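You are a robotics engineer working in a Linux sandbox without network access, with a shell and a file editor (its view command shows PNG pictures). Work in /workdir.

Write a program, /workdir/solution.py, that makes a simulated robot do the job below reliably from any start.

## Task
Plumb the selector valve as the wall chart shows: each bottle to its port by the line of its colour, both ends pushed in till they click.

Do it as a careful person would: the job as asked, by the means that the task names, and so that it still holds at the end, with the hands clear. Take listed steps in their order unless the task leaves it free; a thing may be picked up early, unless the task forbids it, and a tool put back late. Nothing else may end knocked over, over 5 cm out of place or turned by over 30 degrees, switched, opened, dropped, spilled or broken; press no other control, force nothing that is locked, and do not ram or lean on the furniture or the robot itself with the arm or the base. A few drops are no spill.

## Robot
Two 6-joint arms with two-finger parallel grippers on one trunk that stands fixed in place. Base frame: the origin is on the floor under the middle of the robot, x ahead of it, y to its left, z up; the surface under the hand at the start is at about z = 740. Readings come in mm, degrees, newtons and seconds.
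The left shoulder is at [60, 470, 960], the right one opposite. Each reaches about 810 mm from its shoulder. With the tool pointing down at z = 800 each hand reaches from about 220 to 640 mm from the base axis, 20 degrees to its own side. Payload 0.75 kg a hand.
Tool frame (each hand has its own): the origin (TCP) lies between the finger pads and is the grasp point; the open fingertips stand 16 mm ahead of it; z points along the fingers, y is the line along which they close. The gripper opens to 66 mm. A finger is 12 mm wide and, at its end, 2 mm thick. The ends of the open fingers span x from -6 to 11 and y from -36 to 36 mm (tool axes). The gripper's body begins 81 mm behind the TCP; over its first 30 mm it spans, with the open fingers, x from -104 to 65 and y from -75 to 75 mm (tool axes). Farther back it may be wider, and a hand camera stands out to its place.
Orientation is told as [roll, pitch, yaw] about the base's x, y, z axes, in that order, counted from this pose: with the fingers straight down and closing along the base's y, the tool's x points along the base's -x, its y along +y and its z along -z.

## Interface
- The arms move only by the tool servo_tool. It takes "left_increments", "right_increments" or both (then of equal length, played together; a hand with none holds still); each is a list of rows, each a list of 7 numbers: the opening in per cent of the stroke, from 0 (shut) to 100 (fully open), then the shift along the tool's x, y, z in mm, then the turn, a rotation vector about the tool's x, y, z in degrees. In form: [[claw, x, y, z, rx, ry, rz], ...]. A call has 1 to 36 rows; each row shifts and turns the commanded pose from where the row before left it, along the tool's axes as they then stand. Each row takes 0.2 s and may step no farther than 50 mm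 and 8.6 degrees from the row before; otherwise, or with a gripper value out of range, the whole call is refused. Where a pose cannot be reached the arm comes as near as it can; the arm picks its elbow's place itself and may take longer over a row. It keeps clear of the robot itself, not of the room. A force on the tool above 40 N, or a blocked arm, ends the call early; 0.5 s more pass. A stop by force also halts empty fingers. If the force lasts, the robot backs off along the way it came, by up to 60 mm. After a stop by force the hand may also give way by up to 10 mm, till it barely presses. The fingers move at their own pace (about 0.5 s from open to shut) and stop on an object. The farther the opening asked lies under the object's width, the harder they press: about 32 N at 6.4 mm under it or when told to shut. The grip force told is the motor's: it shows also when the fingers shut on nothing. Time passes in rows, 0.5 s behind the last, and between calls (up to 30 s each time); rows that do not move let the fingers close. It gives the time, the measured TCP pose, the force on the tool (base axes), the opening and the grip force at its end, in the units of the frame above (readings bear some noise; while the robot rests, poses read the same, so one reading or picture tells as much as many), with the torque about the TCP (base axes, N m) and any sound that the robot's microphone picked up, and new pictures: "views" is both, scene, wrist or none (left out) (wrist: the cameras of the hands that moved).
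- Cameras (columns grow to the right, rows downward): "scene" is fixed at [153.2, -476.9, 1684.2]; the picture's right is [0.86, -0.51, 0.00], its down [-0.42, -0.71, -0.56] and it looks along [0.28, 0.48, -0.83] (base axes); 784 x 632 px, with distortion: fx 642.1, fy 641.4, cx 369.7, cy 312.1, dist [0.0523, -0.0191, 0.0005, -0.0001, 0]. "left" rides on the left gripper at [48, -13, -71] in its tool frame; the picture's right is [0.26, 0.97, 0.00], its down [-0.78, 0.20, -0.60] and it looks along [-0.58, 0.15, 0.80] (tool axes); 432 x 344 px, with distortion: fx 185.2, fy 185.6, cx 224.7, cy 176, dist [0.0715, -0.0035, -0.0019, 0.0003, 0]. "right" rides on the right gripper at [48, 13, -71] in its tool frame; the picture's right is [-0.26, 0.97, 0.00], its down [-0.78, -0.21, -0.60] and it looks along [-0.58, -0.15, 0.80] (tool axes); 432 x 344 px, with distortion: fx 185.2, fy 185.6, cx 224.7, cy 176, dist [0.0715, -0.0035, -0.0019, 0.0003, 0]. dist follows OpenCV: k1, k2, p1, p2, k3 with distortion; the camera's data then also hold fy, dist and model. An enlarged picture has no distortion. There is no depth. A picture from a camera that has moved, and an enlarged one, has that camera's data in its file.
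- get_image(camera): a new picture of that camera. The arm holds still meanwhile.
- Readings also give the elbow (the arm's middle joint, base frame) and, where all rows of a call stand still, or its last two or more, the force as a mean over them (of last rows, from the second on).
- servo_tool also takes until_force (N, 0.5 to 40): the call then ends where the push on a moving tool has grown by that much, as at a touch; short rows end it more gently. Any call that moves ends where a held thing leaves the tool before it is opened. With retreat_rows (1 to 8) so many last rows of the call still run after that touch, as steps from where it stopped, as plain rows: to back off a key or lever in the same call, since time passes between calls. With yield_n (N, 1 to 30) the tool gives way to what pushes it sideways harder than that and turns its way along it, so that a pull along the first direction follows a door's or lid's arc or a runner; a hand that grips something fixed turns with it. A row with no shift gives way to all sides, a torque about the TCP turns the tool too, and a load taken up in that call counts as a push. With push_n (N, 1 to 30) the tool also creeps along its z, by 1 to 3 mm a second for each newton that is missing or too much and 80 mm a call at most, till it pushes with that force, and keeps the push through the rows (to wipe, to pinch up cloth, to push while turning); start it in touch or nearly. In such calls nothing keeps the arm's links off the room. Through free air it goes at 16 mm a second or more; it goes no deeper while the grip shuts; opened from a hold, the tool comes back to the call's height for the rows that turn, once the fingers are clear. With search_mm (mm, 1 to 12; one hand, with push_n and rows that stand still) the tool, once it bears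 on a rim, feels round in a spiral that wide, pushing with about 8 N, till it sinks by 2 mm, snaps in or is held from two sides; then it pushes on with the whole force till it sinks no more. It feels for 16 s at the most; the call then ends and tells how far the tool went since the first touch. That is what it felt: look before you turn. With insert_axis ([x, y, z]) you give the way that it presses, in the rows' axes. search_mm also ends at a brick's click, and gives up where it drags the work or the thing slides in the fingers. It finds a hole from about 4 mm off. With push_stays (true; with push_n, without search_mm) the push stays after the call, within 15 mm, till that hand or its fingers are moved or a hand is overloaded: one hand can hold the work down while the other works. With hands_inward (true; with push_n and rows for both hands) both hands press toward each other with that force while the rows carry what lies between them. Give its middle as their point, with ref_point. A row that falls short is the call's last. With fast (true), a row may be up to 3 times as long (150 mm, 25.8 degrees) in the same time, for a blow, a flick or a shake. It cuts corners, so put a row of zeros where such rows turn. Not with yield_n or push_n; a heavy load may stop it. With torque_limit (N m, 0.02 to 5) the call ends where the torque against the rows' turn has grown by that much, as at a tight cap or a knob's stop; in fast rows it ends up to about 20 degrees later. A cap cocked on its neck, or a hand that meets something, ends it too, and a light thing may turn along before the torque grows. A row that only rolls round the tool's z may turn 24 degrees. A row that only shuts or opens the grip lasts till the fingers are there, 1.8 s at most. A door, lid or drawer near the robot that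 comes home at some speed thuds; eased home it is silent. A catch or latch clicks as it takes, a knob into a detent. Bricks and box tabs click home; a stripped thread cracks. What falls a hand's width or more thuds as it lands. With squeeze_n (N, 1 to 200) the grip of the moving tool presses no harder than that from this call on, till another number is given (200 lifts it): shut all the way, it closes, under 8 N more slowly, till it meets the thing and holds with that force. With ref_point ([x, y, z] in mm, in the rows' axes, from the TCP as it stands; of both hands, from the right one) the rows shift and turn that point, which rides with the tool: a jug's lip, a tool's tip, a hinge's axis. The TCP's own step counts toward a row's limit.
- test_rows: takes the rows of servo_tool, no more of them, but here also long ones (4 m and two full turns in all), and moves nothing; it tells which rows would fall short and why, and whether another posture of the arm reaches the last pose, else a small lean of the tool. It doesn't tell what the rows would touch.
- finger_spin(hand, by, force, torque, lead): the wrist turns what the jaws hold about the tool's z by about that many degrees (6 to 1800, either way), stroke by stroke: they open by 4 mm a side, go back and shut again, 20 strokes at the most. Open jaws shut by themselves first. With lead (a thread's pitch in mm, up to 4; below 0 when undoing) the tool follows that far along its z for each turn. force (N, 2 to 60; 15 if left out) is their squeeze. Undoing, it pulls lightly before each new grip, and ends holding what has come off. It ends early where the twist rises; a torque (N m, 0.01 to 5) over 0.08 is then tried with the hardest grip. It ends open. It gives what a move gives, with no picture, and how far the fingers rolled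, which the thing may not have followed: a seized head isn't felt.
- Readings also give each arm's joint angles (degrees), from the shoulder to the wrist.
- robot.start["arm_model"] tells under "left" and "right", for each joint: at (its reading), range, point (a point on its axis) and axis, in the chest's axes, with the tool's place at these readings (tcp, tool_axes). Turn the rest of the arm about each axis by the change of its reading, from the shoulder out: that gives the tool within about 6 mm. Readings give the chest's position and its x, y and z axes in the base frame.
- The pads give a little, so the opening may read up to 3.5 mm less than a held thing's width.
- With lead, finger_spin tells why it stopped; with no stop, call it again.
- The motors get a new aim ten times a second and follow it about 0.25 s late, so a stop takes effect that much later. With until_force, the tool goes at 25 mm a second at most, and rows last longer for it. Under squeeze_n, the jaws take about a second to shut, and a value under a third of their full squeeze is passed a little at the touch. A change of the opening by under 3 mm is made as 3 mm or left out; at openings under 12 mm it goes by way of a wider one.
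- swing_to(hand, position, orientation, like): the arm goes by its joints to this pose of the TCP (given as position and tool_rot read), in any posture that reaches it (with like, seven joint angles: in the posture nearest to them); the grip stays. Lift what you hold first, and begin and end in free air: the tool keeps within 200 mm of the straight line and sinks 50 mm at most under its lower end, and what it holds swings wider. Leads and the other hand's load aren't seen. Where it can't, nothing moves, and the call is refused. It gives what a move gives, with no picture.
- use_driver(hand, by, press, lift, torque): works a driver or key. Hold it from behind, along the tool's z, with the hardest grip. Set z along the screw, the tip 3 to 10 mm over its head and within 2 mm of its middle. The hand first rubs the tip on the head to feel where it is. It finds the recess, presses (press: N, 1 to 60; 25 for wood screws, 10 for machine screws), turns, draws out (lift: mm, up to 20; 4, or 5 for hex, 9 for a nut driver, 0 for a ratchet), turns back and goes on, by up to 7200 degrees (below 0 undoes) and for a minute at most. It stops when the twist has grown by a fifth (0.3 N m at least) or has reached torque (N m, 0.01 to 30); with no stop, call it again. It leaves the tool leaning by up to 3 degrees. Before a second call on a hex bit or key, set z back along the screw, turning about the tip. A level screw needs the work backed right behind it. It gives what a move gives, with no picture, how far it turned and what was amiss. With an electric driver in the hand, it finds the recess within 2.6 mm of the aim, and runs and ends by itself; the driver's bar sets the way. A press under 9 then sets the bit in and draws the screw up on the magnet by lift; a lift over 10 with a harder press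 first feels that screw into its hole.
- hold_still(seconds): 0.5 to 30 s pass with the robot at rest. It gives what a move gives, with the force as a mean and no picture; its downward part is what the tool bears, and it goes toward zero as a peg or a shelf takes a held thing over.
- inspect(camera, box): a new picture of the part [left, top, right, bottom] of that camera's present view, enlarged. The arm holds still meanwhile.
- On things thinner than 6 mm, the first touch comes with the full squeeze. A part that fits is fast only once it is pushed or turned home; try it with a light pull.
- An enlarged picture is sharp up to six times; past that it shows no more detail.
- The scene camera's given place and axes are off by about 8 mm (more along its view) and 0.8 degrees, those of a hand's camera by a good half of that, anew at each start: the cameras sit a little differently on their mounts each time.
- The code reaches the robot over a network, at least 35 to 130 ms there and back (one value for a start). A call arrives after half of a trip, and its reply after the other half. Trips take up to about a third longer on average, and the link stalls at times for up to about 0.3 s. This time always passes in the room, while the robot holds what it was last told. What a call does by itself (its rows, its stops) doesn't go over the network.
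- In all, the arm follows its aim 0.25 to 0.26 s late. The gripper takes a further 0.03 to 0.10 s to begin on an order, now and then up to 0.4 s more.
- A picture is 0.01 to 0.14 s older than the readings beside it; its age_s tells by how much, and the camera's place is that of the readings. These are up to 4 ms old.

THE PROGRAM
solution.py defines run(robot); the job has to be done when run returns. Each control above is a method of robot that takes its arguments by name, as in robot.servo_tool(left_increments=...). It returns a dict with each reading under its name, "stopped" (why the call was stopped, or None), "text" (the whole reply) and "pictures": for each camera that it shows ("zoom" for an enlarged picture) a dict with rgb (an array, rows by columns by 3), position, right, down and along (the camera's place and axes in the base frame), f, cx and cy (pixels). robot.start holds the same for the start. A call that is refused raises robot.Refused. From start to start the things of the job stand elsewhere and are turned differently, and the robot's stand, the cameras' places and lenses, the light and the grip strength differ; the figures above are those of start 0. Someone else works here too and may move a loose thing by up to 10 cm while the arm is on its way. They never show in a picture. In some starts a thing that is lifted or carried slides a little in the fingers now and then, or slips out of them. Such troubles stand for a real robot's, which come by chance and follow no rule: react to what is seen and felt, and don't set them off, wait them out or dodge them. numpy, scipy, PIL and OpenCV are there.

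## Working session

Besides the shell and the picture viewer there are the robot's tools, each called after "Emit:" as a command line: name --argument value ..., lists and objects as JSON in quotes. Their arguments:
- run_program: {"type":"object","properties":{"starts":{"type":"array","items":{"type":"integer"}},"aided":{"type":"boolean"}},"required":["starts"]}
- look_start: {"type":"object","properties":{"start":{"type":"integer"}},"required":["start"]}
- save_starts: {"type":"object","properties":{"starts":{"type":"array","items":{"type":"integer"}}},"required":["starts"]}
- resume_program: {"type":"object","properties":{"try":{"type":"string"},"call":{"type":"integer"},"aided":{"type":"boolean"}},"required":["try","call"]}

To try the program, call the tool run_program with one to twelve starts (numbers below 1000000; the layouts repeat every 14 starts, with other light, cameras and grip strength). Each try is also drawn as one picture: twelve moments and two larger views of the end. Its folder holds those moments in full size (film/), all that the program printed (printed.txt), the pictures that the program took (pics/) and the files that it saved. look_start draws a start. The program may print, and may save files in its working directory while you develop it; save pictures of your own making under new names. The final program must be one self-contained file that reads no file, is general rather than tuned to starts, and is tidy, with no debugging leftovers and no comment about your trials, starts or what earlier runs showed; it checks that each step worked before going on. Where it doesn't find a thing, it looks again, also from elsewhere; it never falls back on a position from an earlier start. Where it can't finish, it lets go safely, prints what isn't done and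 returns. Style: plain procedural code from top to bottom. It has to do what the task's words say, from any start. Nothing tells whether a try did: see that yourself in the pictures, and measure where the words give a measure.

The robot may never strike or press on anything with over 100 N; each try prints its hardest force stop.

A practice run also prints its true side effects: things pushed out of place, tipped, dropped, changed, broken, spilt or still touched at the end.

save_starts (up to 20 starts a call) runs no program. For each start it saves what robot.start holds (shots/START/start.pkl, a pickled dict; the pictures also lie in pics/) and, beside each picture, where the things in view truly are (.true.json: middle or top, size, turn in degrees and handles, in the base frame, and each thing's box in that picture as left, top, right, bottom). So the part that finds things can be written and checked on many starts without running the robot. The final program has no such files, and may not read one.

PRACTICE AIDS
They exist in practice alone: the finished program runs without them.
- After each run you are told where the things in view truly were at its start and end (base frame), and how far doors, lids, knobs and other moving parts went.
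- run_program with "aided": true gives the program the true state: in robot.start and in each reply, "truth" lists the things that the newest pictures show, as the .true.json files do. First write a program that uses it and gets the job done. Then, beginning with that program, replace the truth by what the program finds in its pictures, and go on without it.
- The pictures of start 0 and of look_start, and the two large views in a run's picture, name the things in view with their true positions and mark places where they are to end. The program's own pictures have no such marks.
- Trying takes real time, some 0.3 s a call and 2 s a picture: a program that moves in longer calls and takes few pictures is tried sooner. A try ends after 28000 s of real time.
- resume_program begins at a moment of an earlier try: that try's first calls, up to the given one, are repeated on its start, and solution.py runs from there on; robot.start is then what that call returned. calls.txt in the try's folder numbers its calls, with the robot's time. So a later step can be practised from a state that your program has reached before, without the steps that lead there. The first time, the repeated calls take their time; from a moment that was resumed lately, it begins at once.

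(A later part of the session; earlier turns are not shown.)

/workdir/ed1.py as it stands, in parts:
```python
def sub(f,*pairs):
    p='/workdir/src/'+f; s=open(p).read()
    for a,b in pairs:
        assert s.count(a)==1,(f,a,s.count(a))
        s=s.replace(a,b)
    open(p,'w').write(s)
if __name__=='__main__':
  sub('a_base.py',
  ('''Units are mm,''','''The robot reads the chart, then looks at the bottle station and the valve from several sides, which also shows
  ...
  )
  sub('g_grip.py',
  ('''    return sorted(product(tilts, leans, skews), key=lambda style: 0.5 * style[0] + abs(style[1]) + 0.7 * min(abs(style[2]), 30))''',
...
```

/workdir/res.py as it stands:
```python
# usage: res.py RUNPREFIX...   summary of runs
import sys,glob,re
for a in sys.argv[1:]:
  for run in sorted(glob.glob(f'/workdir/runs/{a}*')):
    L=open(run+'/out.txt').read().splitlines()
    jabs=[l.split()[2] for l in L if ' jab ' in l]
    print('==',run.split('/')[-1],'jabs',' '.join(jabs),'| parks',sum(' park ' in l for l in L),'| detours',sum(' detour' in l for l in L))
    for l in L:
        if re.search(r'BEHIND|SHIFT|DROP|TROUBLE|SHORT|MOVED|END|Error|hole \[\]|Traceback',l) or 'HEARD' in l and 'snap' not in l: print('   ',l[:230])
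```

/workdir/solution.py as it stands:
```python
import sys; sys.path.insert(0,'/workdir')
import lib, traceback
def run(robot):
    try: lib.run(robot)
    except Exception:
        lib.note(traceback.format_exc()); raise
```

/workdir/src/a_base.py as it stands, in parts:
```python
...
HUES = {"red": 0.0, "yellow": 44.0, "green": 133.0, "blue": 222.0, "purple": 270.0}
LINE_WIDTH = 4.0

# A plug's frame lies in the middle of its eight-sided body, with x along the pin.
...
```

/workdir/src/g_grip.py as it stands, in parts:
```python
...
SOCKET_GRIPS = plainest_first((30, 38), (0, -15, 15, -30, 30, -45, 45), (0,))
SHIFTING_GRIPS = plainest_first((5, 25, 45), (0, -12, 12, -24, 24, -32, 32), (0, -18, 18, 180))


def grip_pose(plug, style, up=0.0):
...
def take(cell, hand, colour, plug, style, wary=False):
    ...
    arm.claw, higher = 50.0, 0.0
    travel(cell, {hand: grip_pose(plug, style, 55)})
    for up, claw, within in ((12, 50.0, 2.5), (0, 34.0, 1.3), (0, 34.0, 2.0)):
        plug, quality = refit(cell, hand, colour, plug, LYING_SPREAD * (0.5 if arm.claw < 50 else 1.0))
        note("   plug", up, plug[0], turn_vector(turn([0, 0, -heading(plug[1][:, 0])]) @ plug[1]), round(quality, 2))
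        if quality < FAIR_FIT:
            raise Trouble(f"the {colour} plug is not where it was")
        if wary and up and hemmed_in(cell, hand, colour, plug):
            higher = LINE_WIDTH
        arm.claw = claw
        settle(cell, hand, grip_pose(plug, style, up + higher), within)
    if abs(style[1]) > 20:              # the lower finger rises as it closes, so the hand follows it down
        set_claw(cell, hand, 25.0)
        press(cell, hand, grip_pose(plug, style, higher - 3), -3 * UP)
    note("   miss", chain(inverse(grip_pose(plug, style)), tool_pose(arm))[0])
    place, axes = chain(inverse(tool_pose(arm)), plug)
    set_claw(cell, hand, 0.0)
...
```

Emit:
run_program --starts '[2007,3001,3015,3029,3043,3057,3004,3008]'

```text
start 2007: the program ran to its end; ended at 603 s after 495 calls; force stops 0; side effects: none; picture: runs/052_start2007/film.png
truly, at the start (base frame, mm): green line middle [273.0, 28.0, 743.0]; green connector middle [269.0, 269.0, 747.0], turned -3.0 degrees; green connector middle [277.0, -213.0, 747.0], turned -10.0 degrees; red line middle [298.0, -41.0, 743.0]; red connector middle [261.0, 197.0, 747.0], turned 5.0 degrees; red connector middle [332.0, -280.0, 747.0], turned 7.0 degrees; purple line middle [371.0, 36.0, 743.0]; purple connector middle [365.0, 277.0, 747.0], turned -6.0 degrees; purple connector middle [377.0, -204.0, 747.0], turned -3.0 degrees; yellow line middle [409.0, -27.0, 743.0]; yellow connector middle [414.0, 214.0, 747.0], turned -3.0 degrees; yellow connector middle [406.0, -267.0, 747.0], turned -1.0 degrees; blue line middle [426.0, 37.0, 743.0]; blue connector middle [428.0, 278.0, 747.0], turned -5.0 degrees; blue connector middle [420.0, -204.0, 747.0], turned -6.0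 degrees; selector valve middle [561.0, -166.0, 797.0], turned -97.0 degrees
truly, at the end (base frame, mm): green line middle [442.0, -18.0, 763.0]; green connector middle [573.0, 122.0, 780.0], turned 7.0 degrees; green connector middle [492.0, -201.0, 779.0], turned -173.0 degrees; red line middle [457.0, 70.0, 763.0]; red connector middle [583.0, 221.0, 780.0], turned -47.0 degrees; red connector middle [502.0, -115.0, 779.0], turned -153.0 degrees; purple line middle [417.0, -38.0, 756.0]; purple connector middle [563.0, 22.0, 780.0], turned -95.0 degrees; purple connector middle [498.0, -158.0, 780.0], turned -132.0 degrees; yellow line middle [436.0, 71.0, 755.0]; yellow connector middle [579.0, 171.0, 780.0], turned 5.0 degrees; yellow connector middle [508.0, -73.0, 780.0], turned -103.0 degrees; blue line middle [435.0, -68.0, 757.0]; blue connector middle [568.0, 72.0, 780.0], turned -89.0 degrees; blue connector middle [487.0, -243.0, 780.0], turned -146.0 degrees; selector valve middle [562.0, -166.0, 797.0], turned -97.0 degrees
all five lines are plugged in at both ends

start 3001: the program ran to its end; ended at 675 s after 539 calls; force stops 0; side effects: none; picture: runs/052_start3001/film.png
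truly, at the start (base frame, mm): green line middle [273.0, 28.0, 743.0]; green connector middle [269.0, 269.0, 747.0], turned -3.0 degrees; green connector middle [277.0, -213.0, 747.0], turned -10.0 degrees; red line middle [298.0, -41.0, 743.0]; red connector middle [261.0, 197.0, 747.0], turned 5.0 degrees; red connector middle [332.0, -280.0, 747.0], turned 7.0 degrees; purple line middle [371.0, 36.0, 743.0]; purple connector middle [365.0, 277.0, 747.0], turned -6.0 degrees; purple connector middle [377.0, -204.0, 747.0], turned -3.0 degrees; yellow line middle [409.0, -27.0, 743.0]; yellow connector middle [414.0, 214.0, 747.0], turned -3.0 degrees; yellow connector middle [406.0, -267.0, 747.0], turned -1.0 degrees; blue line middle [426.0, 37.0, 743.0]; blue connector middle [428.0, 278.0, 747.0], turned -5.0 degrees; blue connector middle [420.0, -204.0, 747.0], turned -6.0 degrees; bottle station middle [637.0, 115.0, 826.0], turned -96.0 degrees
truly, at the end (base frame, mm): green line middle [442.0, -18.0, 764.0]; green connector middle [574.0, 121.0, 780.0], turned -80.0 degrees; green connector middle [494.0, -200.0, 780.0], turned 132.0 degrees; red line middle [458.0, 69.0, 764.0]; red connector middle [584.0, 221.0, 780.0], turned -85.0 degrees; red connector middle [505.0, -114.0, 780.0], turned -114.0 degrees; purple line middle [418.0, -37.0, 756.0]; purple connector middle [564.0, 22.0, 780.0], turned -95.0 degrees; purple connector middle [499.0, -157.0, 780.0], turned -169.0 degrees; yellow line middle [436.0, 70.0, 755.0]; yellow connector middle [579.0, 171.0, 780.0], turned -55.0 degrees; yellow connector middle [510.0, -72.0, 779.0], turned -177.0 degrees; blue line middle [435.0, -66.0, 757.0]; blue connector middle [569.0, 72.0, 780.0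], turned -93.0 degrees; blue connector middle [488.0, -242.0, 780.0], turned -127.0 degrees; selector valve middle [563.0, -166.0, 797.0], turned -98.0 degrees
the left hand did not get the red plug
a move ended early: stopped in row 3 (left hand): the held thing left the tool; the commanded pose is now the measured one
all five lines are plugged in at both ends

start 3015: the program ran to its end; ended at 636 s after 512 calls; force stops 0; side effects: none; picture: runs/052_start3015/film.png
truly, at the start (base frame, mm): green line middle [273.0, 28.0, 743.0]; green connector middle [269.0, 269.0, 747.0], turned -3.0 degrees; green connector middle [277.0, -213.0, 747.0], turned -10.0 degrees; red line middle [298.0, -41.0, 743.0]; red connector middle [261.0, 197.0, 747.0], turned 5.0 degrees; red connector middle [332.0, -280.0, 747.0], turned 7.0 degrees; purple line middle [371.0, 36.0, 743.0]; purple connector middle [365.0, 277.0, 747.0], turned -6.0 degrees; purple connector middle [377.0, -204.0, 747.0], turned -3.0 degrees; yellow line middle [409.0, -27.0, 743.0]; yellow connector middle [414.0, 214.0, 747.0], turned -3.0 degrees; yellow connector middle [406.0, -267.0, 747.0], turned -1.0 degrees; blue line middle [426.0, 37.0, 743.0]; blue connector middle [428.0, 278.0, 747.0], turned -5.0 degrees; blue connector middle [420.0, -204.0, 747.0], turned -6.0 degrees; selector valve middle [561.0, -166.0, 797.0], turned -97.0 degrees
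truly, at the end (base frame, mm): green line middle [443.0, -22.0, 764.0]; green connector middle [574.0, 121.0, 780.0], turned 123.0 degrees; green connector middle [494.0, -202.0, 780.0], turned 126.0 degrees; red line middle [459.0, 69.0, 763.0]; red connector middle [584.0, 221.0, 780.0], turned 27.0 degrees; red connector middle [503.0, -116.0, 780.0], turned -132.0 degrees; purple line middle [416.0, -42.0, 756.0]; purple connector middle [564.0, 22.0, 780.0], turned -92.0 degrees; purple connector middle [499.0, -159.0, 780.0], turned -123.0 degrees; yellow line middle [435.0, 68.0, 755.0]; yellow connector middle [579.0, 171.0, 780.0], turned 38.0 degrees; yellow connector middle [508.0, -74.0, 780.0], turned -176.0 degrees; blue line middle [436.0, -69.0, 756.0]; blue connector middle [568.0, 71.0, 779.0], turned -85.0 degrees; blue connector middle [489.0, -244.0, 780.0], turned 165.0 degrees; selector valve middle [562.0, -166.0, 797.0], turned -97.0 degrees
all five lines are plugged in at both ends

start 3029: the program ran to its end; ended at 625 s after 495 calls; force stops 0; side effects: none; picture: runs/052_start3029/film.png
truly, at the start (base frame, mm): green line middle [273.0, 28.0, 743.0]; green connector middle [269.0, 269.0, 747.0], turned -3.0 degrees; green connector middle [277.0, -213.0, 747.0], turned -10.0 degrees; red line middle [298.0, -41.0, 743.0]; red connector middle [261.0, 197.0, 747.0], turned 5.0 degrees; red connector middle [332.0, -280.0, 747.0], turned 7.0 degrees; purple line middle [371.0, 36.0, 743.0]; purple connector middle [365.0, 277.0, 747.0], turned -6.0 degrees; purple connector middle [377.0, -204.0, 747.0], turned -3.0 degrees; yellow line middle [409.0, -27.0, 743.0]; yellow connector middle [414.0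, 214.0, 747.0], turned -3.0 degrees; yellow connector middle [406.0, -267.0, 747.0], turned -1.0 degrees; blue line middle [426.0, 37.0, 743.0]; blue connector middle [428.0, 278.0, 747.0], turned -5.0 degrees; blue connector middle [420.0, -204.0, 747.0], turned -6.0 degrees; selector valve middle [561.0, -166.0, 797.0], turned -97.0 degrees
truly, at the end (base frame, mm): green line middle [442.0, -19.0, 763.0]; green connector middle [574.0, 121.0, 780.0], turned 24.0 degrees; green connector middle [493.0, -201.0, 780.0], turned -122.0 degrees; red line middle [458.0, 69.0, 762.0]; red connector middle [584.0, 221.0, 780.0], turned 0.0 degrees; red connector middle [502.0, -115.0, 779.0], turned -162.0 degrees; purple line middle [416.0, -40.0, 755.0]; purple connector middle [562.0, 22.0, 779.0], turned -90.0 degrees; purple connector middle [498.0, -158.0, 780.0], turned 153.0 degrees; yellow line middle [435.0, 70.0, 755.0]; yellow connector middle [577.0, 171.0, 780.0], turned 72.0 degrees; yellow connector middle [508.0, -73.0, 780.0], turned -135.0 degrees; blue line middle [436.0, -68.0, 756.0]; blue connector middle [569.0, 72.0, 780.0], turned -93.0 degrees; blue connector middle [487.0, -243.0, 780.0], turned -164.0 degrees; selector valve middle [562.0, -166.0, 797.0], turned -97.0 degrees
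all five lines are plugged in at both ends

start 3043: the program ran to its end; ended at 674 s after 509 calls; force stops 0; side effects: none; picture: runs/052_start3043/film.png
truly, at the start (base frame, mm): green line middle [273.0, 28.0, 743.0]; green connector middle [269.0, 269.0, 747.0], turned -3.0 degrees; green connector middle [277.0, -213.0, 747.0], turned -10.0 degrees; red line middle [298.0, -41.0, 743.0]; red connector middle [261.0, 197.0, 747.0], turned 5.0 degrees; red connector middle [332.0, -280.0, 747.0], turned 7.0 degrees; purple line middle [371.0, 36.0, 743.0]; purple connector middle [365.0, 277.0, 747.0], turned -6.0 degrees; purple connector middle [377.0, -204.0, 747.0], turned -3.0 degrees; yellow line middle [409.0, -27.0, 743.0]; yellow connector middle [414.0, 214.0, 747.0], turned -3.0 degrees; yellow connector middle [406.0, -267.0, 747.0], turned -1.0 degrees; blue line middle [426.0, 37.0, 743.0]; blue connector middle [428.0, 278.0, 747.0], turned -5.0 degrees; blue connector middle [420.0, -204.0, 747.0], turned -6.0 degrees; bottle station middle [637.0, 115.0, 826.0], turned -96.0 degrees
truly, at the end (base frame, mm): green line middle [444.0, -23.0, 765.0]; green connector middle [574.0, 121.0, 780.0], turned -157.0 degrees; green connector middle [496.0, -203.0, 780.0], turned -132.0 degrees; red line middle [459.0, 66.0, 763.0]; red connector middle [584.0, 220.0, 780.0], turned 50.0 degrees; red connector middle [504.0, -118.0, 780.0], turned -122.0 degrees; purple line middle [417.0, -44.0, 756.0]; purple connector middle [564.0, 22.0, 779.0], turned -91.0 degrees; purple connector middle [500.0, -160.0, 780.0], turned 41.0 degrees; yellow line middle [435.0, 67.0, 755.0]; yellow connector middle [578.0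, 171.0, 779.0], turned 26.0 degrees; yellow connector middle [508.0, -75.0, 779.0], turned -156.0 degrees; blue line middle [438.0, -71.0, 756.0]; blue connector middle [568.0, 71.0, 780.0], turned -92.0 degrees; blue connector middle [491.0, -246.0, 780.0], turned -142.0 degrees; selector valve middle [564.0, -167.0, 797.0], turned -96.0 degrees
all five lines are plugged in at both ends

start 3057: the program ran to its end; ended at 608 s after 494 calls; force stops 0; side effects: none; picture: runs/052_start3057/film.png
truly, at the start (base frame, mm): green line middle [273.0, 28.0, 743.0]; green connector middle [269.0, 269.0, 747.0], turned -3.0 degrees; green connector middle [277.0, -212.0, 747.0], turned -10.0 degrees; red line middle [298.0, -41.0, 743.0]; red connector middle [261.0, 197.0, 747.0], turned 5.0 degrees; red connector middle [332.0, -279.0, 747.0], turned 7.0 degrees; purple line middle [371.0, 36.0, 743.0]; purple connector middle [365.0, 277.0, 747.0], turned -6.0 degrees; purple connector middle [378.0, -204.0, 747.0], turned -3.0 degrees; yellow line middle [409.0, -26.0, 743.0]; yellow connector middle [414.0, 215.0, 747.0], turned -3.0 degrees; yellow connector middle [406.0, -267.0, 747.0], turned -1.0 degrees; blue line middle [426.0, 37.0, 743.0]; blue connector middle [427.0, 278.0, 747.0], turned -4.0 degrees; blue connector middle [420.0, -204.0, 747.0], turned -6.0 degrees; selector valve middle [562.0, -166.0, 797.0], turned -97.0 degrees
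truly, at the end (base frame, mm): green line middle [442.0, -20.0, 763.0]; green connector middle [573.0, 122.0, 779.0], turned 4.0 degrees; green connector middle [493.0, -201.0, 780.0], turned -97.0 degrees; red line middle [458.0, 69.0, 762.0]; red connector middle [583.0, 221.0, 780.0], turned -21.0 degrees; red connector middle [502.0, -115.0, 780.0], turned -150.0 degrees; purple line middle [417.0, -39.0, 756.0]; purple connector middle [563.0, 22.0, 780.0], turned -93.0 degrees; purple connector middle [498.0, -158.0, 780.0], turned 99.0 degrees; yellow line middle [436.0, 71.0, 755.0]; yellow connector middle [578.0, 171.0, 780.0], turned 9.0 degrees; yellow connector middle [508.0, -73.0, 780.0], turned -100.0 degrees; blue line middle [435.0, -68.0, 756.0]; blue connector middle [568.0, 72.0, 780.0], turned -92.0 degrees; blue connector middle [487.0, -243.0, 780.0], turned 119.0 degrees; selector valve middle [562.0, -166.0, 797.0], turned -97.0 degrees
all five lines are plugged in at both ends

start 3004: the program ran to its end; ended at 671 s after 527 calls; force stops 0; side effects: none; picture: runs/052_start3004/film.png
truly, at the start (base frame, mm): green line middle [236.0, 55.0, 743.0]; green connector middle [233.0, 296.0, 747.0], turned -4.0 degrees; green connector middle [238.0, -186.0, 747.0], turned -8.0 degrees; red line middle [265.0, 126.0, 743.0]; red connector middle [257.0, 366.0, 747.0], turned -10.0 degrees; red connector middle [274.0, -115.0, 747.0], turned -3.0 degrees; purple line middle [311.0, 42.0, 743.0]; purple connector middle [318.0, 282.0, 747.0], turned -9.0 degrees; purple connector middle [304.0, -199.0, 747.0], turned -6.0 degrees; yellow line middle [362.0, 112.0, 743.0]; yellow connector middle [358.0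, 353.0, 747.0], turned -6.0 degrees; yellow connector middle [365.0, -129.0, 747.0], turned -5.0 degrees; blue line middle [457.0, 139.0, 743.0]; blue connector middle [470.0, 380.0, 747.0], turned -9.0 degrees; blue connector middle [444.0, -101.0, 747.0], turned -10.0 degrees; selector valve middle [577.0, -76.0, 797.0], turned -86.0 degrees
truly, at the end (base frame, mm): green line middle [443.0, 51.0, 764.0]; green connector middle [555.0, 211.0, 780.0], turned 55.0 degrees; green connector middle [515.0, -123.0, 780.0], turned 93.0 degrees; red line middle [442.0, 139.0, 763.0]; red connector middle [546.0, 311.0, 780.0], turned -56.0 degrees; red connector middle [510.0, -37.0, 779.0], turned -101.0 degrees; purple line middle [423.0, 28.0, 756.0]; purple connector middle [566.0, 112.0, 779.0], turned -64.0 degrees; purple connector middle [513.0, -80.0, 780.0], turned -112.0 degrees; yellow line middle [420.0, 142.0, 756.0]; yellow connector middle [551.0, 261.0, 780.0], turned 39.0 degrees; yellow connector middle [507.0, 6.0, 780.0], turned -89.0 degrees; blue line middle [446.0, 9.0, 756.0]; blue connector middle [561.0, 161.0, 780.0], turned 9.0 degrees; blue connector middle [518.0, -166.0, 780.0], turned -126.0 degrees; rotor plate middle [385.0, -515.0, 744.0], turned -90.0 degrees
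all five lines are plugged in at both ends

start 3008: the program ran to its end; ended at 639 s after 474 calls; force stops 0; side effects: none; picture: runs/052_start3008/film.png
truly, at the start (base frame, mm): green line middle [270.0, 69.0, 743.0]; green connector middle [249.0, 308.0, 747.0], turned 1.0 degrees; green connector middle [291.0, -171.0, 747.0], turned -3.0 degrees; red line middle [326.0, 55.0, 743.0]; red connector middle [313.0, 295.0, 747.0], turned -9.0 degrees; red connector middle [339.0, -186.0, 747.0], turned -2.0 degrees; purple line middle [367.0, 107.0, 743.0]; purple connector middle [354.0, 347.0, 747.0], turned -4.0 degrees; purple connector middle [379.0, -134.0, 747.0], turned -2.0 degrees; yellow line middle [407.0, 73.0, 743.0]; yellow connector middle [405.0, 314.0, 747.0], turned -6.0 degrees; yellow connector middle [409.0, -167.0, 747.0], turned -6.0 degrees; blue line middle [454.0, 138.0, 743.0]; blue connector middle [475.0, 378.0, 747.0], turned -11.0 degrees; blue connector middle [432.0, -102.0, 747.0], turned -12.0 degrees; selector valve middle [573.0, -75.0, 797.0], turned -90.0 degrees
truly, at the end (base frame, mm): green line middle [424.0, 50.0, 763.0]; green connector middle [525.0, 221.0, 780.0], turned 36.0 degrees; green connector middle [510.0, -119.0, 780.0], turned 149.0 degrees; red line middle [419.0, 137.0, 763.0]; red connector middle [503.0, 318.0, 780.0], turned -88.0 degrees; red connector middle [509.0, -33.0, 780.0], turned -94.0 degrees; purple line middle [411.0, 30.0, 756.0]; purple connector middle [547.0, 124.0, 780.0], turned 17.0 degrees; purple connector middle [509.0, -76.0, 779.0], turned -122.0 degrees; yellow line middle [400.0, 134.0, 756.0]; yellow connector middle [513.0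, 270.0, 780.0], turned 60.0 degrees; yellow connector middle [508.0, 10.0, 780.0], turned -91.0 degrees; blue line middle [429.0, 1.0, 756.0]; blue connector middle [534.0, 172.0, 780.0], turned 18.0 degrees; blue connector middle [511.0, -162.0, 780.0], turned -144.0 degrees; bottle station middle [587.0, 235.0, 826.0], turned -77.0 degrees
all five lines are plugged in at both ends
```

```bash
cd /workdir && python res.py 052; for r in runs/052_*; do echo == $r; awk '/hemmed/{ s=$0; gsub(/[][,]/," ",s); n=split(s,a," "); m=0; for(i=3;i<=n;i++) if(a[i]>m)m=a[i]; if(m>0){print; c=7; next}} c>0{ if($0 ~ /plug|miss|gap|park|TROUBLE/){print substr($0,1,150); c--}}' $r/out.txt; done | head -150
```

```text
== 052_start2007 jabs 9.5 9.5 9.5 12.5 9.5 11 5 8 8 9.5 | parks 2 | detours 0
    495 END []
== 052_start3001 jabs 9.5 8 9.5 12.5 8 9.5 9.5 9.5 9.5 9.5 | parks 2 | detours 0
    320 TROUBLE pick_up the left hand did not get the red plug
    349    SHORT stopped in row 3 (left hand): the held thing left the tool; the commanded pose is now the measured one
    349 TROUBLE pick_up a move ended early: stopped in row 3 (left hand): the held thing left the tool; the commanded pose is now the measured one
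    539 END []
== 052_start3004 jabs 11 9.5 11 9.5 9.5 9.5 8 8 11 9.5 | parks 1 | detours 0
    99    BEHIND (np.float64(12.72514387424889), np.float64(1.1590099587223082))
    527 END []
== 052_start3008 jabs 11 9.5 8 11 11 9.5 8 11 12.5 11 | parks 0 | detours 0
    474 END []
== 052_start3015 jabs 11 11 11 11 11 9.5 11 12.5 18 11 | parks 2 | detours 0
    512 END []
== 052_start3029 jabs 8 9.5 6.5 11 6.5 9.5 8 9.5 9.5 9.5 | parks 2 | detours 0
    495 END []
== 052_start3043 jabs 14 11 9.5 12.5 9.5 9.5 8 9.5 14 11 | parks 2 | detours 0
    509 END []
== 052_start3057 jabs 11 9.5 9.5 9.5 8 9.5 8 11 9.5 8 | parks 2 | detours 0
    494 END []
== runs/052_start2007
73    hemmed [0.0, 36.3, 0.0, 0.0]
75    plug 0 [ 432.64 -205.14  754.37] [ 0.59  0.51 -0.  ] 1.74
78    plug 0 [ 432.64 -204.63  754.28] [ 0.36  0.55 -0.  ] 1.69
78    miss [-2.14  0.4  -4.37]
79    gap 12.0 [ 3.14 -0.44 18.12]
80    park [ 358.68 -172.42  762.64] -61 28
90    plug 12 [ 355.2  -181.24  753.06] [-0.52  0.09  0.  ] 1.76
94    plug 0 [ 355.13 -179.66  753.26] [ 0.86  0.22 -0.  ] 1.77
315    hemmed [0.0, 39.9, 0.0, 0.0]
318    plug 0 [262.51 194.14 753.09] [ 0.1   1.15 -0.  ] 1.75
323    plug 0 [262.42 194.29 752.82] [ 0.05  0.61 -0.  ] 1.72
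323    miss [-2.81  0.78 -3.24]
324    gap 12.0 [ 4.74 -0.09 18.53]
325    park [313.99 188.4  762.88] 72 28
335    plug 12 [311.27 190.4  753.92] [-0.07  0.78  0.  ] 1.71
338    plug 0 [311.6  190.19 753.3 ] [-0.34  0.87  0.  ] 1.76
== runs/052_start3001
69    hemmed [0.0, 25.4, 0.0, 0.0]
71    plug 0 [ 430.15 -203.54  754.73] [ 0.95  0.77 -0.01] 1.74
76    plug 0 [ 430.22 -202.9   754.25] [ 0.34  0.66 -0.  ] 1.71
76    miss [-1.81  0.26 -3.02]
77    gap 12.0 [ 2.8  -0.28 16.77]
78    park [ 356.06 -173.56  762.31] -61 28
88    plug 12 [ 346.33 -180.84  754.34] [ 0.95  1.09 -0.01] 1.77
91    plug 0 [ 346.19 -180.66  753.48] [ 0.08  0.85 -0.  ] 1.76
312    hemmed [0.0, 40.1, 0.0, 0.0]
315    plug 0 [262.69 193.9  753.91] [-0.41  0.82  0.  ] 1.73
319    plug 0 [262.73 193.88 753.88] [-0.35  0.46  0.  ] 1.71
319    miss [-2.34  0.75 -4.05]
320    gap 0.0 [ 4.34 -0.16 19.33]
320 TROUBLE pick_up the left hand did not get the red plug
330    plug 12 [ 341.66 -278.96  753.6 ] [ 0.07  0.6  -0.  ] 1.73
333    plug 0 [ 341.51 -278.54  752.73] [-0.27  0.84  0.  ] 1.77
343    hemmed [0.0, 43.1, 0.0, 0.0]
345    plug 0 [262.39 193.62 754.04] [-0.67  0.74  0.  ] 1.72
347    plug 0 [262.3  193.57 753.62] [-0.17  0.37  0.  ] 1.71
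347    miss [-2.26  0.42 -4.7 ]
348    gap 11.3 [ 4.16  0.25 20.  ]
349 TROUBLE pick_up a move ended early: stopped in row 3 (left hand): the held thing left the tool; the commanded pose is now the measured one
362    plug 12 [248.55 144.65 755.03] [-0.88  0.87  0.01] 1.72
363    hemmed [0.0, 5.1, 0.0, 0.0]
365    plug 0 [248.5  144.73 754.25] [-0.03  0.41  0.  ] 1.75
370    plug 0 [248.93 143.67 754.27] [ 0.35  0.73 -0.  ] 1.74
370    miss [-2.23  0.23 -2.73]
371    gap 12.0 [ 4.13  0.44 18.04]
372    park [325.51 138.65 763.82] 71 24
382    plug 12 [284.58 180.57 754.34] [ 0.32  0.58 -0.  ] 1.7
385    plug 0 [284.97 179.47 754.21] [ 1.05  0.77 -0.01] 1.76
== runs/052_start3004
== runs/052_start3008
236    hemmed [0.0, 0.0, 0.0, 0.8]
238    plug 0 [ 369.62 -122.02  755.24] [ 0.47  0.14 -0.  ] 1.64
242    plug 0 [ 369.67 -121.16  755.43] [ 0.74  0.14 -0.  ] 1.53
242    miss [-1.59 -0.83  0.23]
243    gap 12.4 [ 2.66  0.82 13.5 ]
302    plug 12 [311.95 294.57 752.39] [ 0.05  0.79 -0.  ] 1.74
305    plug 0 [312.08 294.53 751.18] [ 0.63  0.36 -0.  ] 1.8
307    plug 0 [312.12 294.22 750.92] [ 0.64  0.08 -0.  ] 1.74
393    hemmed [0.0, 0.0, 0.1, 0.0]
395    plug 0 [ 282.12 -159.82  754.67] [-0.72  0.84  0.01] 1.66
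399    plug 0 [ 281.91 -160.06  753.8 ] [-0.22  0.14  0.  ] 1.48
399    miss [-0.3  -0.62 -0.08]
400    gap 12.4 [ 1.35  0.63 13.81]
== runs/052_start3015
69    hemmed [0.0, 23.8, 0.0, 0.0]
71    plug 0 [ 430.77 -207.71  754.48] [ 0.53  0.89 -0.  ] 1.74
73    plug 0 [ 430.95 -207.37  754.5 ] [ 0.68  0.36 -0.  ] 1.7
73    miss [-2.68  0.42 -2.79]
74    gap 12.0 [ 3.72 -0.42 16.53]
75    park [ 356.25 -176.6   762.42] -62 29
85    plug 12 [ 348.73 -186.27  754.42] [ 0.51  0.73 -0.  ] 1.78
88    plug 0 [ 348.72 -185.86  753.63] [-0.18  0.5   0.  ] 1.78
312    hemmed [0.0, 40.0, 0.0, 0.0]
314    plug 0 [263.43 193.91 753.53] [-0.44  0.83  0.  ] 1.76
321    plug 0 [262.87 194.81 752.61] [-0.07  0.25  0.  ] 1.74
321    miss [-1.9  -0.1  -3.11]
322    gap 12.0 [ 3.85  0.73 18.4 ]
323    park [315.79 187.92 762.13] 72 29
333    plug 12 [313.73 191.5  754.34] [-1.06  0.77  0.01] 1.73
336    plug 0 [313.53 190.96 753.45] [-0.55  0.81  0.  ] 1.78
== runs/052_start3029
69    hemmed [0.0, 25.2, 0.0, 0.0]
71    plug 0 [ 429.49 -206.03  754.37] [ 0.54  0.54 -0.  ] 1.74
73    plug 0 [ 429.39 -205.45  754.5 ] [ 0.55  1.22 -0.01] 1.68
73    miss [-2.73 -0.06 -2.57]
74    gap 12.2 [ 3.79  0.1  16.3 ]
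75    park [ 355.67 -175.37  761.66] -61 28
85    plug 12 [ 351.44 -184.39  753.61] [-0.49  0.45  0.  ] 1.77
88    plug 0 [ 351.08 -183.93  753.34] [-1.19  0.66  0.01] 1.75
305    hemmed [0.0, 38.0, 0.0, 0.0]
309    plug 0 [263.19 194.01 752.99] [-0.61  0.78  0.  ] 1.73
312    plug 0 [263.24 194.14 752.5 ] [-0.5   0.48  0.  ] 1.72
312    miss [-1.18  0.82 -3.94]
313    gap 12.2 [ 3.06 -0.2  19.24]
314    park [315.86 185.4  763.05] 72 28
324    plug 12 [313.22 189.31 753.62] [ 0.8   0.48 -0.  ] 1.67
327    plug 0 [313.72 188.79 752.89] [-0.77  0.57  0.  ] 1.73
== runs/052_start3043
67    hemmed [0.0, 23.2, 0.0, 0.0]
69    plug 0 [ 430.12 -204.1   754.79] [ 0.28  0.36 -0.  ] 1.74
73    plug 0 [ 430.08 -204.09  754.36] [ 0.24  0.2  -0.  ] 1.7
73    miss [-1.52 -0.05 -3.98]
74    gap 12.2 [ 2.56  0.04 17.72]
75    park [ 355.79 -171.85  762.91] -61 28
85    plug 12 [ 352.1  -181.55  754.24] [ 0.8   0.62 -0.  ] 1.77
88    plug 0 [ 352.16 -180.52  753.77] [ 0.05  0.42 -0.  ] 1.76
321    hemmed [0.0, 40.4, 0.0, 0.0]
324    plug 0 [262.91 194.34 753.36] [ 0.15  0.83 -0.  ] 1.72
328    plug 0 [263.09 194.11 753.5 ] [-0.42  0.91  0.  ] 1.75
328    miss [-1.86 -0.32 -3.82]
329    gap 11.8 [ 3.71  0.96 19.13]
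330    park [314.13 190.15 762.86] 73 28
340    plug 12 [312.22 194.42 753.89] [ 0.71  0.38 -0.  ] 1.71
343    plug 0 [312.42 192.96 753.95] [-1.07  1.22  0.01] 1.69
== runs/052_start3057
64    hemmed [0.0, 33.0, 0.0, 0.0]
67    plug 0 [ 432.57 -204.57  754.57] [-0.18  0.94  0.  ] 1.76
71    plug 0 [ 432.48 -204.95  753.49] [ 0.5   0.43 -0.  ] 1.73
71    miss [-2.39  0.14 -3.79]
72    gap 12.0 [ 3.44 -0.17 17.53]
73    park [ 357.54 -175.41  762.58] -61 29
83    plug 12 [ 357.25 -185.49  753.03] [-0.29 -0.2  -0.  ] 1.79
86    plug 0 [ 356.91 -183.92  753.29] [-0.06  0.74  0.  ] 1.79
303    hemmed [0.0, 40.5, 0.0, 0.0]
305    plug 0 [262.05 194.6  753.75] [-0.03  0.79  0.  ] 1.75
307    plug 0 [262.28 194.67 753.54] [-0.31  0.53  0.  ] 1.77
307    miss [-1.42 -0.14 -3.49]
308    gap 11.9 [ 3.24  0.73 18.81]
309    park [314.2  189.2  762.89] 72 28
319    plug 12 [311.33 193.78 753.67] [ 0.17  0.43 -0.  ] 1.72
322    plug 0 [312.05 192.72 753.64] [-0.74  0.38  0.  ] 1.72
```

```bash
cd /workdir && cat > tmp3.py <<'E'
from ed1 import sub
sub('a_base.py',('''LINE_WIDTH = 4.0
''',''))
sub('g_grip.py',('higher = LINE_WIDTH','higher = OVER_A_LINE'),
('''(0, -18, 18, 180))
''','''(0, -18, 18, 180))
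OVER_A_LINE = 2.8                       # how much higher than usual the fingertips stay to pass over a line
'''))
E
python tmp3.py; cp drv_drop.py solution.py
```

```text
(no output)
```

Emit:
run_program --starts '[3001,3071,3085,26,204,248,1007,3002]' --aided true

```text
start 3001: the program ran to its end; ended at 854 s after 671 calls; force stops 0; side effects: none; picture: runs/053_start3001/film.png
truly, at the start (base frame, mm): green line middle [273.0, 28.0, 743.0]; green connector middle [269.0, 269.0, 747.0], turned -3.0 degrees; green connector middle [277.0, -213.0, 747.0], turned -10.0 degrees; red line middle [298.0, -41.0, 743.0]; red connector middle [261.0, 197.0, 747.0], turned 5.0 degrees; red connector middle [332.0, -280.0, 747.0], turned 7.0 degrees; purple line middle [371.0, 36.0, 743.0]; purple connector middle [365.0, 277.0, 747.0], turned -6.0 degrees; purple connector middle [377.0, -204.0, 747.0], turned -3.0 degrees; yellow line middle [409.0, -27.0, 743.0]; yellow connector middle [414.0, 214.0, 747.0], turned -3.0 degrees; yellow connector middle [406.0, -267.0, 747.0], turned -1.0 degrees; blue line middle [426.0, 37.0, 743.0]; blue connector middle [428.0, 278.0, 747.0], turned -5.0 degrees; blue connector middle [420.0, -204.0, 747.0], turned -6.0 degrees; bottle station middle [637.0, 115.0, 826.0], turned -96.0 degrees
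truly, at the end (base frame, mm): green line middle [441.0, -19.0, 764.0]; green connector middle [574.0, 121.0, 780.0], turned -79.0 degrees; green connector middle [493.0, -200.0, 780.0], turned -167.0 degrees; red line middle [458.0, 69.0, 764.0]; red connector middle [584.0, 221.0, 780.0], turned -3.0 degrees; red connector middle [506.0, -114.0, 780.0], turned -131.0 degrees; purple line middle [417.0, -36.0, 756.0]; purple connector middle [564.0, 22.0, 779.0], turned -85.0 degrees; purple connector middle [500.0, -157.0, 780.0], turned -99.0 degrees; yellow line middle [437.0, 75.0, 756.0]; yellow connector middle [579.0, 171.0, 780.0], turned 38.0 degrees; yellow connector middle [510.0, -72.0, 780.0], turned -98.0 degrees; blue line middle [435.0, -70.0, 756.0]; blue connector middle [569.0, 71.0, 780.0], turned -89.0 degrees; blue connector middle [488.0, -242.0, 780.0], turned 152.0 degrees; selector valve middle [563.0, -166.0, 797.0], turned -98.0 degrees
a move ended early: the held thing left the tool
the right hand has lost hold of the blue plug
the right hand has lost hold of the yellow plug
a move ended early: the held thing left the tool
all five lines are plugged in at both ends

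start 3071: the program ran to its end; ended at 934 s after 710 calls; force stops 0; side effects: none; picture: runs/053_start3071/film.png
truly, at the start (base frame, mm): green line middle [273.0, 28.0, 743.0]; green connector middle [269.0, 269.0, 747.0], turned -3.0 degrees; green connector middle [277.0, -213.0, 747.0], turned -10.0 degrees; red line middle [298.0, -41.0, 743.0]; red connector middle [261.0, 197.0, 747.0], turned 5.0 degrees; red connector middle [332.0, -280.0, 747.0], turned 7.0 degrees; purple line middle [371.0, 36.0, 743.0]; purple connector middle [365.0, 277.0, 747.0], turned -6.0 degrees; purple connector middle [377.0, -204.0, 747.0], turned -3.0 degrees; yellow line middle [409.0, -27.0, 743.0]; yellow connector middle [414.0, 214.0, 747.0], turned -3.0 degrees; yellow connector middle [406.0, -267.0, 747.0], turned -1.0 degrees; blue line middle [426.0, 37.0, 743.0]; blue connector middle [428.0, 278.0, 747.0], turned -5.0 degrees; blue connector middle [420.0, -204.0, 747.0], turned -6.0 degrees; selector valve middle [561.0, -166.0, 797.0], turned -97.0 degrees
truly, at the end (base frame, mm): green line middle [442.0, -20.0, 764.0]; green connector middle [573.0, 121.0, 780.0], turned 66.0 degrees; green connector middle [493.0, -201.0, 780.0], turned -82.0 degrees; red line middle [458.0, 69.0, 762.0]; red connector middle [583.0, 221.0, 780.0], turned -32.0 degrees; red connector middle [503.0, -115.0, 780.0], turned -139.0 degrees; purple line middle [416.0, -37.0, 756.0]; purple connector middle [562.0, 22.0, 780.0], turned -93.0 degrees; purple connector middle [497.0, -158.0, 780.0], turned -157.0 degrees; yellow line middle [436.0, 70.0, 754.0]; yellow connector middle [578.0, 171.0, 779.0], turned 2.0 degrees; yellow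 connector middle [509.0, -73.0, 780.0], turned -167.0 degrees; blue line middle [435.0, -68.0, 756.0]; blue connector middle [567.0, 72.0, 780.0], turned -89.0 degrees; blue connector middle [487.0, -243.0, 780.0], turned -167.0 degrees; selector valve middle [562.0, -166.0, 797.0], turned -97.0 degrees
a move ended early: the held thing left the tool
a move ended early: the held thing left the tool
the right hand has lost hold of the purple plug
a move ended early: the held thing left the tool
the right hand has lost hold of the red plug
all five lines are plugged in at both ends

start 3085: the program ran to its end; ended at 833 s after 650 calls; force stops 0; side effects: none; picture: runs/053_start3085/film.png
truly, at the start (base frame, mm): green line middle [273.0, 28.0, 743.0]; green connector middle [269.0, 269.0, 747.0], turned -3.0 degrees; green connector middle [277.0, -213.0, 747.0], turned -10.0 degrees; red line middle [298.0, -41.0, 743.0]; red connector middle [261.0, 197.0, 747.0], turned 5.0 degrees; red connector middle [332.0, -280.0, 747.0], turned 7.0 degrees; purple line middle [371.0, 36.0, 743.0]; purple connector middle [365.0, 277.0, 747.0], turned -6.0 degrees; purple connector middle [377.0, -204.0, 747.0], turned -3.0 degrees; yellow line middle [409.0, -27.0, 743.0]; yellow connector middle [414.0, 214.0, 747.0], turned -3.0 degrees; yellow connector middle [406.0, -267.0, 747.0], turned -1.0 degrees; blue line middle [426.0, 37.0, 743.0]; blue connector middle [428.0, 278.0, 747.0], turned -5.0 degrees; blue connector middle [420.0, -204.0, 747.0], turned -6.0 degrees; bottle station middle [637.0, 115.0, 826.0], turned -96.0 degrees
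truly, at the end (base frame, mm): green line middle [442.0, -19.0, 762.0]; green connector middle [574.0, 120.0, 779.0], turned 13.0 degrees; green connector middle [493.0, -200.0, 780.0], turned 13.0 degrees; red line middle [457.0, 65.0, 762.0]; red connector middle [583.0, 220.0, 780.0], turned -31.0 degrees; red connector middle [504.0, -115.0, 780.0], turned -137.0 degrees; purple line middle [418.0, -38.0, 755.0]; purple connector middle [566.0, 21.0, 780.0], turned -92.0 degrees; purple connector middle [497.0, -158.0, 779.0], turned -161.0 degrees; yellow line middle [436.0, 68.0, 754.0]; yellow connector middle [579.0, 170.0, 780.0], turned -52.0 degrees; yellow connector middle [509.0, -73.0, 779.0], turned -173.0 degrees; blue line middle [435.0, -70.0, 756.0]; blue connector middle [571.0, 70.0, 780.0], turned -87.0 degrees; blue connector middle [487.0, -243.0, 780.0], turned -163.0 degrees; selector valve middle [562.0, -166.0, 797.0], turned -97.0 degrees
a move ended early: the held thing left the tool
a move ended early: the held thing left the tool
the right hand has lost hold of the purple plug
the left hand has lost hold of the red plug
all five lines are plugged in at both ends

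start 26: the program ran to its end; ended at 858 s after 674 calls; force stops 0; side effects: none; picture: runs/053_start26/film.png
truly, at the start (base frame, mm): green line middle [270.0, 69.0, 743.0]; green connector middle [249.0, 308.0, 747.0], turned 1.0 degrees; green connector middle [291.0, -171.0, 747.0], turned -3.0 degrees; red line middle [326.0, 55.0, 743.0]; red connector middle [313.0, 295.0, 747.0], turned -9.0 degrees; red connector middle [339.0, -186.0, 747.0], turned -2.0 degrees; purple line middle [367.0, 107.0, 743.0]; purple connector middle [354.0, 347.0, 747.0], turned -4.0 degrees; purple connector middle [379.0, -134.0, 747.0], turned -2.0 degrees; yellow line middle [407.0, 73.0, 743.0]; yellow connector middle [405.0, 314.0, 747.0], turned -6.0 degrees; yellow connector middle [409.0, -167.0, 747.0], turned -6.0 degrees; blue line middle [454.0, 138.0, 743.0]; blue connector middle [475.0, 378.0, 747.0], turned -11.0 degrees; blue connector middle [432.0, -102.0, 747.0], turned -12.0 degrees; bottle station middle [587.0, 235.0, 826.0], turned -77.0 degrees
truly, at the end (base frame, mm): green line middle [425.0, 48.0, 763.0]; green connector middle [525.0, 221.0, 780.0], turned -109.0 degrees; green connector middle [511.0, -118.0, 780.0], turned -137.0 degrees; red line middle [419.0, 138.0, 763.0]; red connector middle [502.0, 318.0, 780.0], turned 98.0 degrees; red connector middle [510.0, -32.0, 780.0], turned -91.0 degrees; purple line middle [411.0, 30.0, 756.0]; purple connector middle [546.0, 123.0, 779.0], turned 30.0 degrees; purple connector middle [510.0, -75.0, 780.0], turned -138.0 degrees; yellow line middle [400.0, 134.0, 756.0]; yellow connector middle [513.0, 269.0, 780.0], turned 32.0 degrees; yellow connector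 middle [510.0, 11.0, 780.0], turned -93.0 degrees; blue line middle [430.0, 3.0, 756.0]; blue connector middle [536.0, 172.0, 780.0], turned 66.0 degrees; blue connector middle [511.0, -161.0, 780.0], turned -168.0 degrees; bottle station middle [588.0, 235.0, 826.0], turned -77.0 degrees
a move ended early: the held thing left the tool
the right hand has lost hold of the blue plug
a move ended early: the held thing left the tool
the right hand has lost hold of the yellow plug
a move ended early: the held thing left the tool
all five lines are plugged in at both ends

start 204: the program ran to its end; ended at 828 s after 628 calls; force stops 0; side effects: none; picture: runs/053_start204/film.png
truly, at the start (base frame, mm): green line middle [236.0, 55.0, 743.0]; green connector middle [233.0, 296.0, 747.0], turned -4.0 degrees; green connector middle [238.0, -186.0, 747.0], turned -8.0 degrees; red line middle [265.0, 126.0, 743.0]; red connector middle [257.0, 366.0, 747.0], turned -10.0 degrees; red connector middle [274.0, -115.0, 747.0], turned -3.0 degrees; purple line middle [311.0, 42.0, 743.0]; purple connector middle [318.0, 282.0, 747.0], turned -9.0 degrees; purple connector middle [304.0, -199.0, 747.0], turned -6.0 degrees; yellow line middle [362.0, 112.0, 743.0]; yellow connector middle [358.0, 353.0, 747.0], turned -6.0 degrees; yellow connector middle [365.0, -129.0, 747.0], turned -5.0 degrees; blue line middle [457.0, 139.0, 743.0]; blue connector middle [470.0, 380.0, 747.0], turned -9.0 degrees; blue connector middle [444.0, -101.0, 747.0], turned -10.0 degrees; selector valve middle [577.0, -76.0, 797.0], turned -86.0 degrees
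truly, at the end (base frame, mm): green line middle [443.0, 51.0, 765.0]; green connector middle [556.0, 211.0, 780.0], turned -84.0 degrees; green connector middle [516.0, -122.0, 780.0], turned -141.0 degrees; red line middle [442.0, 143.0, 764.0]; red connector middle [546.0, 311.0, 780.0], turned -66.0 degrees; red connector middle [511.0, -36.0, 779.0], turned -88.0 degrees; purple line middle [423.0, 32.0, 757.0]; purple connector middle [566.0, 112.0, 780.0], turned -79.0 degrees; purple connector middle [513.0, -79.0, 779.0], turned -93.0 degrees; yellow line middle [421.0, 141.0, 756.0]; yellow connector middle [551.0, 261.0, 780.0], turned -43.0 degrees; yellow connector middle [509.0, 7.0, 780.0], turned -88.0 degrees; blue line middle [445.0, 6.0, 756.0]; blue connector middle [561.0, 161.0, 780.0], turned 52.0 degrees; blue connector middle [517.0, -165.0, 780.0], turned 120.0 degrees; rotor plate middle [385.0, -515.0, 744.0], turned -90.0 degrees
the right hand has lost hold of the blue plug
a move ended early: the held thing left the tool
the right hand has lost hold of the red plug
all five lines are plugged in at both ends

start 248: the program ran to its end; ended at 766 s after 612 calls; force stops 0; side effects: none; picture: runs/053_start248/film.png
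truly, at the start (base frame, mm): green line middle [222.0, -102.0, 743.0]; green connector middle [220.0, 139.0, 747.0], turned -4.0 degrees; green connector middle [224.0, -342.0, 747.0], turned -8.0 degrees; red line middle [274.0, -87.0, 743.0]; red connector middle [285.0, 153.0, 747.0], turned -15.0 degrees; red connector middle [263.0, -328.0, 747.0], turned -8.0 degrees; purple line middle [329.0, -42.0, 743.0]; purple connector middle [329.0, 199.0, 747.0], turned -7.0 degrees; purple connector middle [330.0, -283.0, 747.0], turned -5.0 degrees; yellow line middle [359.0, -60.0, 743.0]; yellow connector middle [359.0, 181.0, 747.0], turned -9.0 degrees; yellow connector middle [359.0, -301.0, 747.0], turned -8.0 degrees; blue line middle [391.0, -107.0, 743.0]; blue connector middle [394.0, 134.0, 747.0], turned -6.0 degrees; blue connector middle [388.0, -347.0, 747.0], turned -8.0 degrees; bottle station middle [568.0, 85.0, 826.0], turned -68.0 degrees
truly, at the end (base frame, mm): green line middle [389.0, -86.0, 762.0]; green connector middle [509.0, 61.0, 779.0], turned -62.0 degrees; green connector middle [476.0, -250.0, 779.0], turned -169.0 degrees; red line middle [390.0, -11.0, 761.0]; red connector middle [509.0, -171.0, 780.0], turned 166.0 degrees; purple line middle [401.0, -116.0, 759.0]; purple connector middle [492.0, -211.0, 780.0], turned 160.0 degrees; yellow line middle [394.0, -24.0, 757.0]; yellow connector middle [490.0, 107.0, 780.0], turned 50.0 degrees; yellow connector middle [525.0, -131.0, 780.0], turned -174.0 degrees; blue line middle [391.0, -130.0, 757.0]; blue connector middle [460.0, -290.0, 780.0], turned -161.0 degrees; selector valve middle [552.0, -235.0, 797.0], turned -112.0 degrees; bottle station middle [569.0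, 85.0, 826.0], turned -68.0 degrees
a move ended early: the held thing left the tool
the left hand has lost hold of the purple plug
a move ended early: the held thing left the tool
the right hand has lost hold of the red plug
all five lines are plugged in at both ends

start 1007: the program ran to its end; ended at 782 s after 619 calls; force stops 0; side effects: none; picture: runs/053_start1007/film.png
truly, at the start (base frame, mm): green line middle [236.0, 53.0, 743.0]; green connector middle [223.0, 293.0, 747.0], turned -1.0 degrees; green connector middle [248.0, -188.0, 747.0], turned -5.0 degrees; red line middle [284.0, 49.0, 743.0]; red connector middle [285.0, 290.0, 747.0], turned -13.0 degrees; red connector middle [282.0, -192.0, 747.0], turned -6.0 degrees; purple line middle [326.0, 17.0, 743.0]; purple connector middle [329.0, 257.0, 747.0], turned -8.0 degrees; purple connector middle [324.0, -224.0, 747.0], turned -5.0 degrees; yellow line middle [359.0, 40.0, 743.0]; yellow connector middle [359.0, 281.0, 747.0], turned -9.0 degrees; yellow connector middle [359.0, -201.0, 747.0], turned -8.0 degrees; blue line middle [398.0, 42.0, 743.0]; blue connector middle [398.0, 283.0, 747.0], turned -5.0 degrees; blue connector middle [398.0, -199.0, 747.0], turned -7.0 degrees; bottle station middle [492.0, 179.0, 826.0], turned -93.0 degrees
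truly, at the end (base frame, mm): green line middle [345.0, 32.0, 764.0]; green connector middle [428.0, 182.0, 780.0], turned -115.0 degrees; green connector middle [459.0, -135.0, 779.0], turned 180.0 degrees; red line middle [365.0, 119.0, 769.0]; red connector middle [432.0, 282.0, 780.0], turned -56.0 degrees; red connector middle [483.0, -52.0, 780.0], turned -109.0 degrees; purple line middle [330.0, 3.0, 757.0]; purple connector middle [424.0, 82.0, 780.0], turned 86.0 degrees; purple connector middle [472.0, -94.0, 780.0], turned 76.0 degrees; yellow line middle [352.0, 110.0, 758.0]; yellow connector middle [431.0, 232.0, 780.0], turned -58.0 degrees; yellow connector middle [495.0, -11.0, 780.0], turned -109.0 degrees; blue line middle [338.0, -19.0, 755.0]; blue connector middle [448.0, -177.0, 780.0], turned -125.0 degrees; bottle station middle [493.0, 179.0, 826.0], turned -92.0 degrees; selector valve middle [534.0, -111.0, 797.0], turned -106.0 degrees
a move ended early: the held thing left the tool
a move ended early: the held thing left the tool
a move ended early: the held thing left the tool
the right hand has lost hold of the purple plug
all five lines are plugged in at both ends

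start 3002: the program ran to its end; ended at 963 s after 736 calls; force stops 0; side effects: none; picture: runs/053_start3002/film.png
truly, at the start (base frame, mm): green line middle [255.0, -26.0, 743.0]; green connector middle [258.0, 214.0, 747.0], turned -10.0 degrees; green connector middle [258.0, -266.0, 747.0], turned -4.0 degrees; red line middle [307.0, -99.0, 743.0]; red connector middle [324.0, 138.0, 747.0], turned -20.0 degrees; red connector middle [333.0, -337.0, 747.0], turned 4.0 degrees; purple line middle [370.0, -65.0, 743.0]; purple connector middle [363.0, 176.0, 747.0], turned -6.0 degrees; purple connector middle [377.0, -306.0, 747.0], turned -3.0 degrees; yellow line middle [409.0, -60.0, 743.0]; yellow connector middle [409.0, 181.0, 747.0], turned -9.0 degrees; yellow connector middle [409.0, -301.0, 747.0], turned -8.0 degrees; blue line middle [456.0, -102.0, 743.0]; blue connector middle [459.0, 138.0, 747.0], turned -6.0 degrees; blue connector middle [453.0, -343.0, 747.0], turned -8.0 degrees; bottle station middle [570.0, 72.0, 826.0], turned -92.0 degrees
truly, at the end (base frame, mm): green line middle [421.0, -98.0, 766.0]; green connector middle [504.0, 75.0, 780.0], turned -79.0 degrees; green connector middle [511.0, -268.0, 780.0], turned 126.0 degrees; red line middle [424.0, -5.0, 767.0]; red connector middle [510.0, 174.0, 780.0], turned -80.0 degrees; red connector middle [497.0, -184.0, 780.0], turned -96.0 degrees; purple line middle [388.0, -139.0, 756.0]; purple connector middle [501.0, -26.0, 780.0], turned -89.0 degrees; purple connector middle [504.0, -226.0, 780.0], turned 108.0 degrees; yellow line middle [395.0, -11.0, 755.0]; yellow connector middle [508.0, 124.0, 780.0], turned -4.0 degrees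; yellow connector middle [490.0, -141.0, 780.0], turned -158.0 degrees; blue line middle [424.0, -148.0, 756.0]; blue connector middle [504.0, 24.0, 780.0], turned -87.0 degrees; blue connector middle [517.0, -310.0, 780.0], turned 106.0 degrees; selector valve middle [568.0, -216.0, 797.0], turned -81.0 degrees
the left hand has lost hold of the yellow plug
a move ended early: the held thing left the tool
a move ended early: the held thing left the tool
not seen home in the station: blue
a move ended early: stopped in row 8 (left hand): the arm was blocked; the commanded pose is now the measured one
all five lines are plugged in at both ends
```

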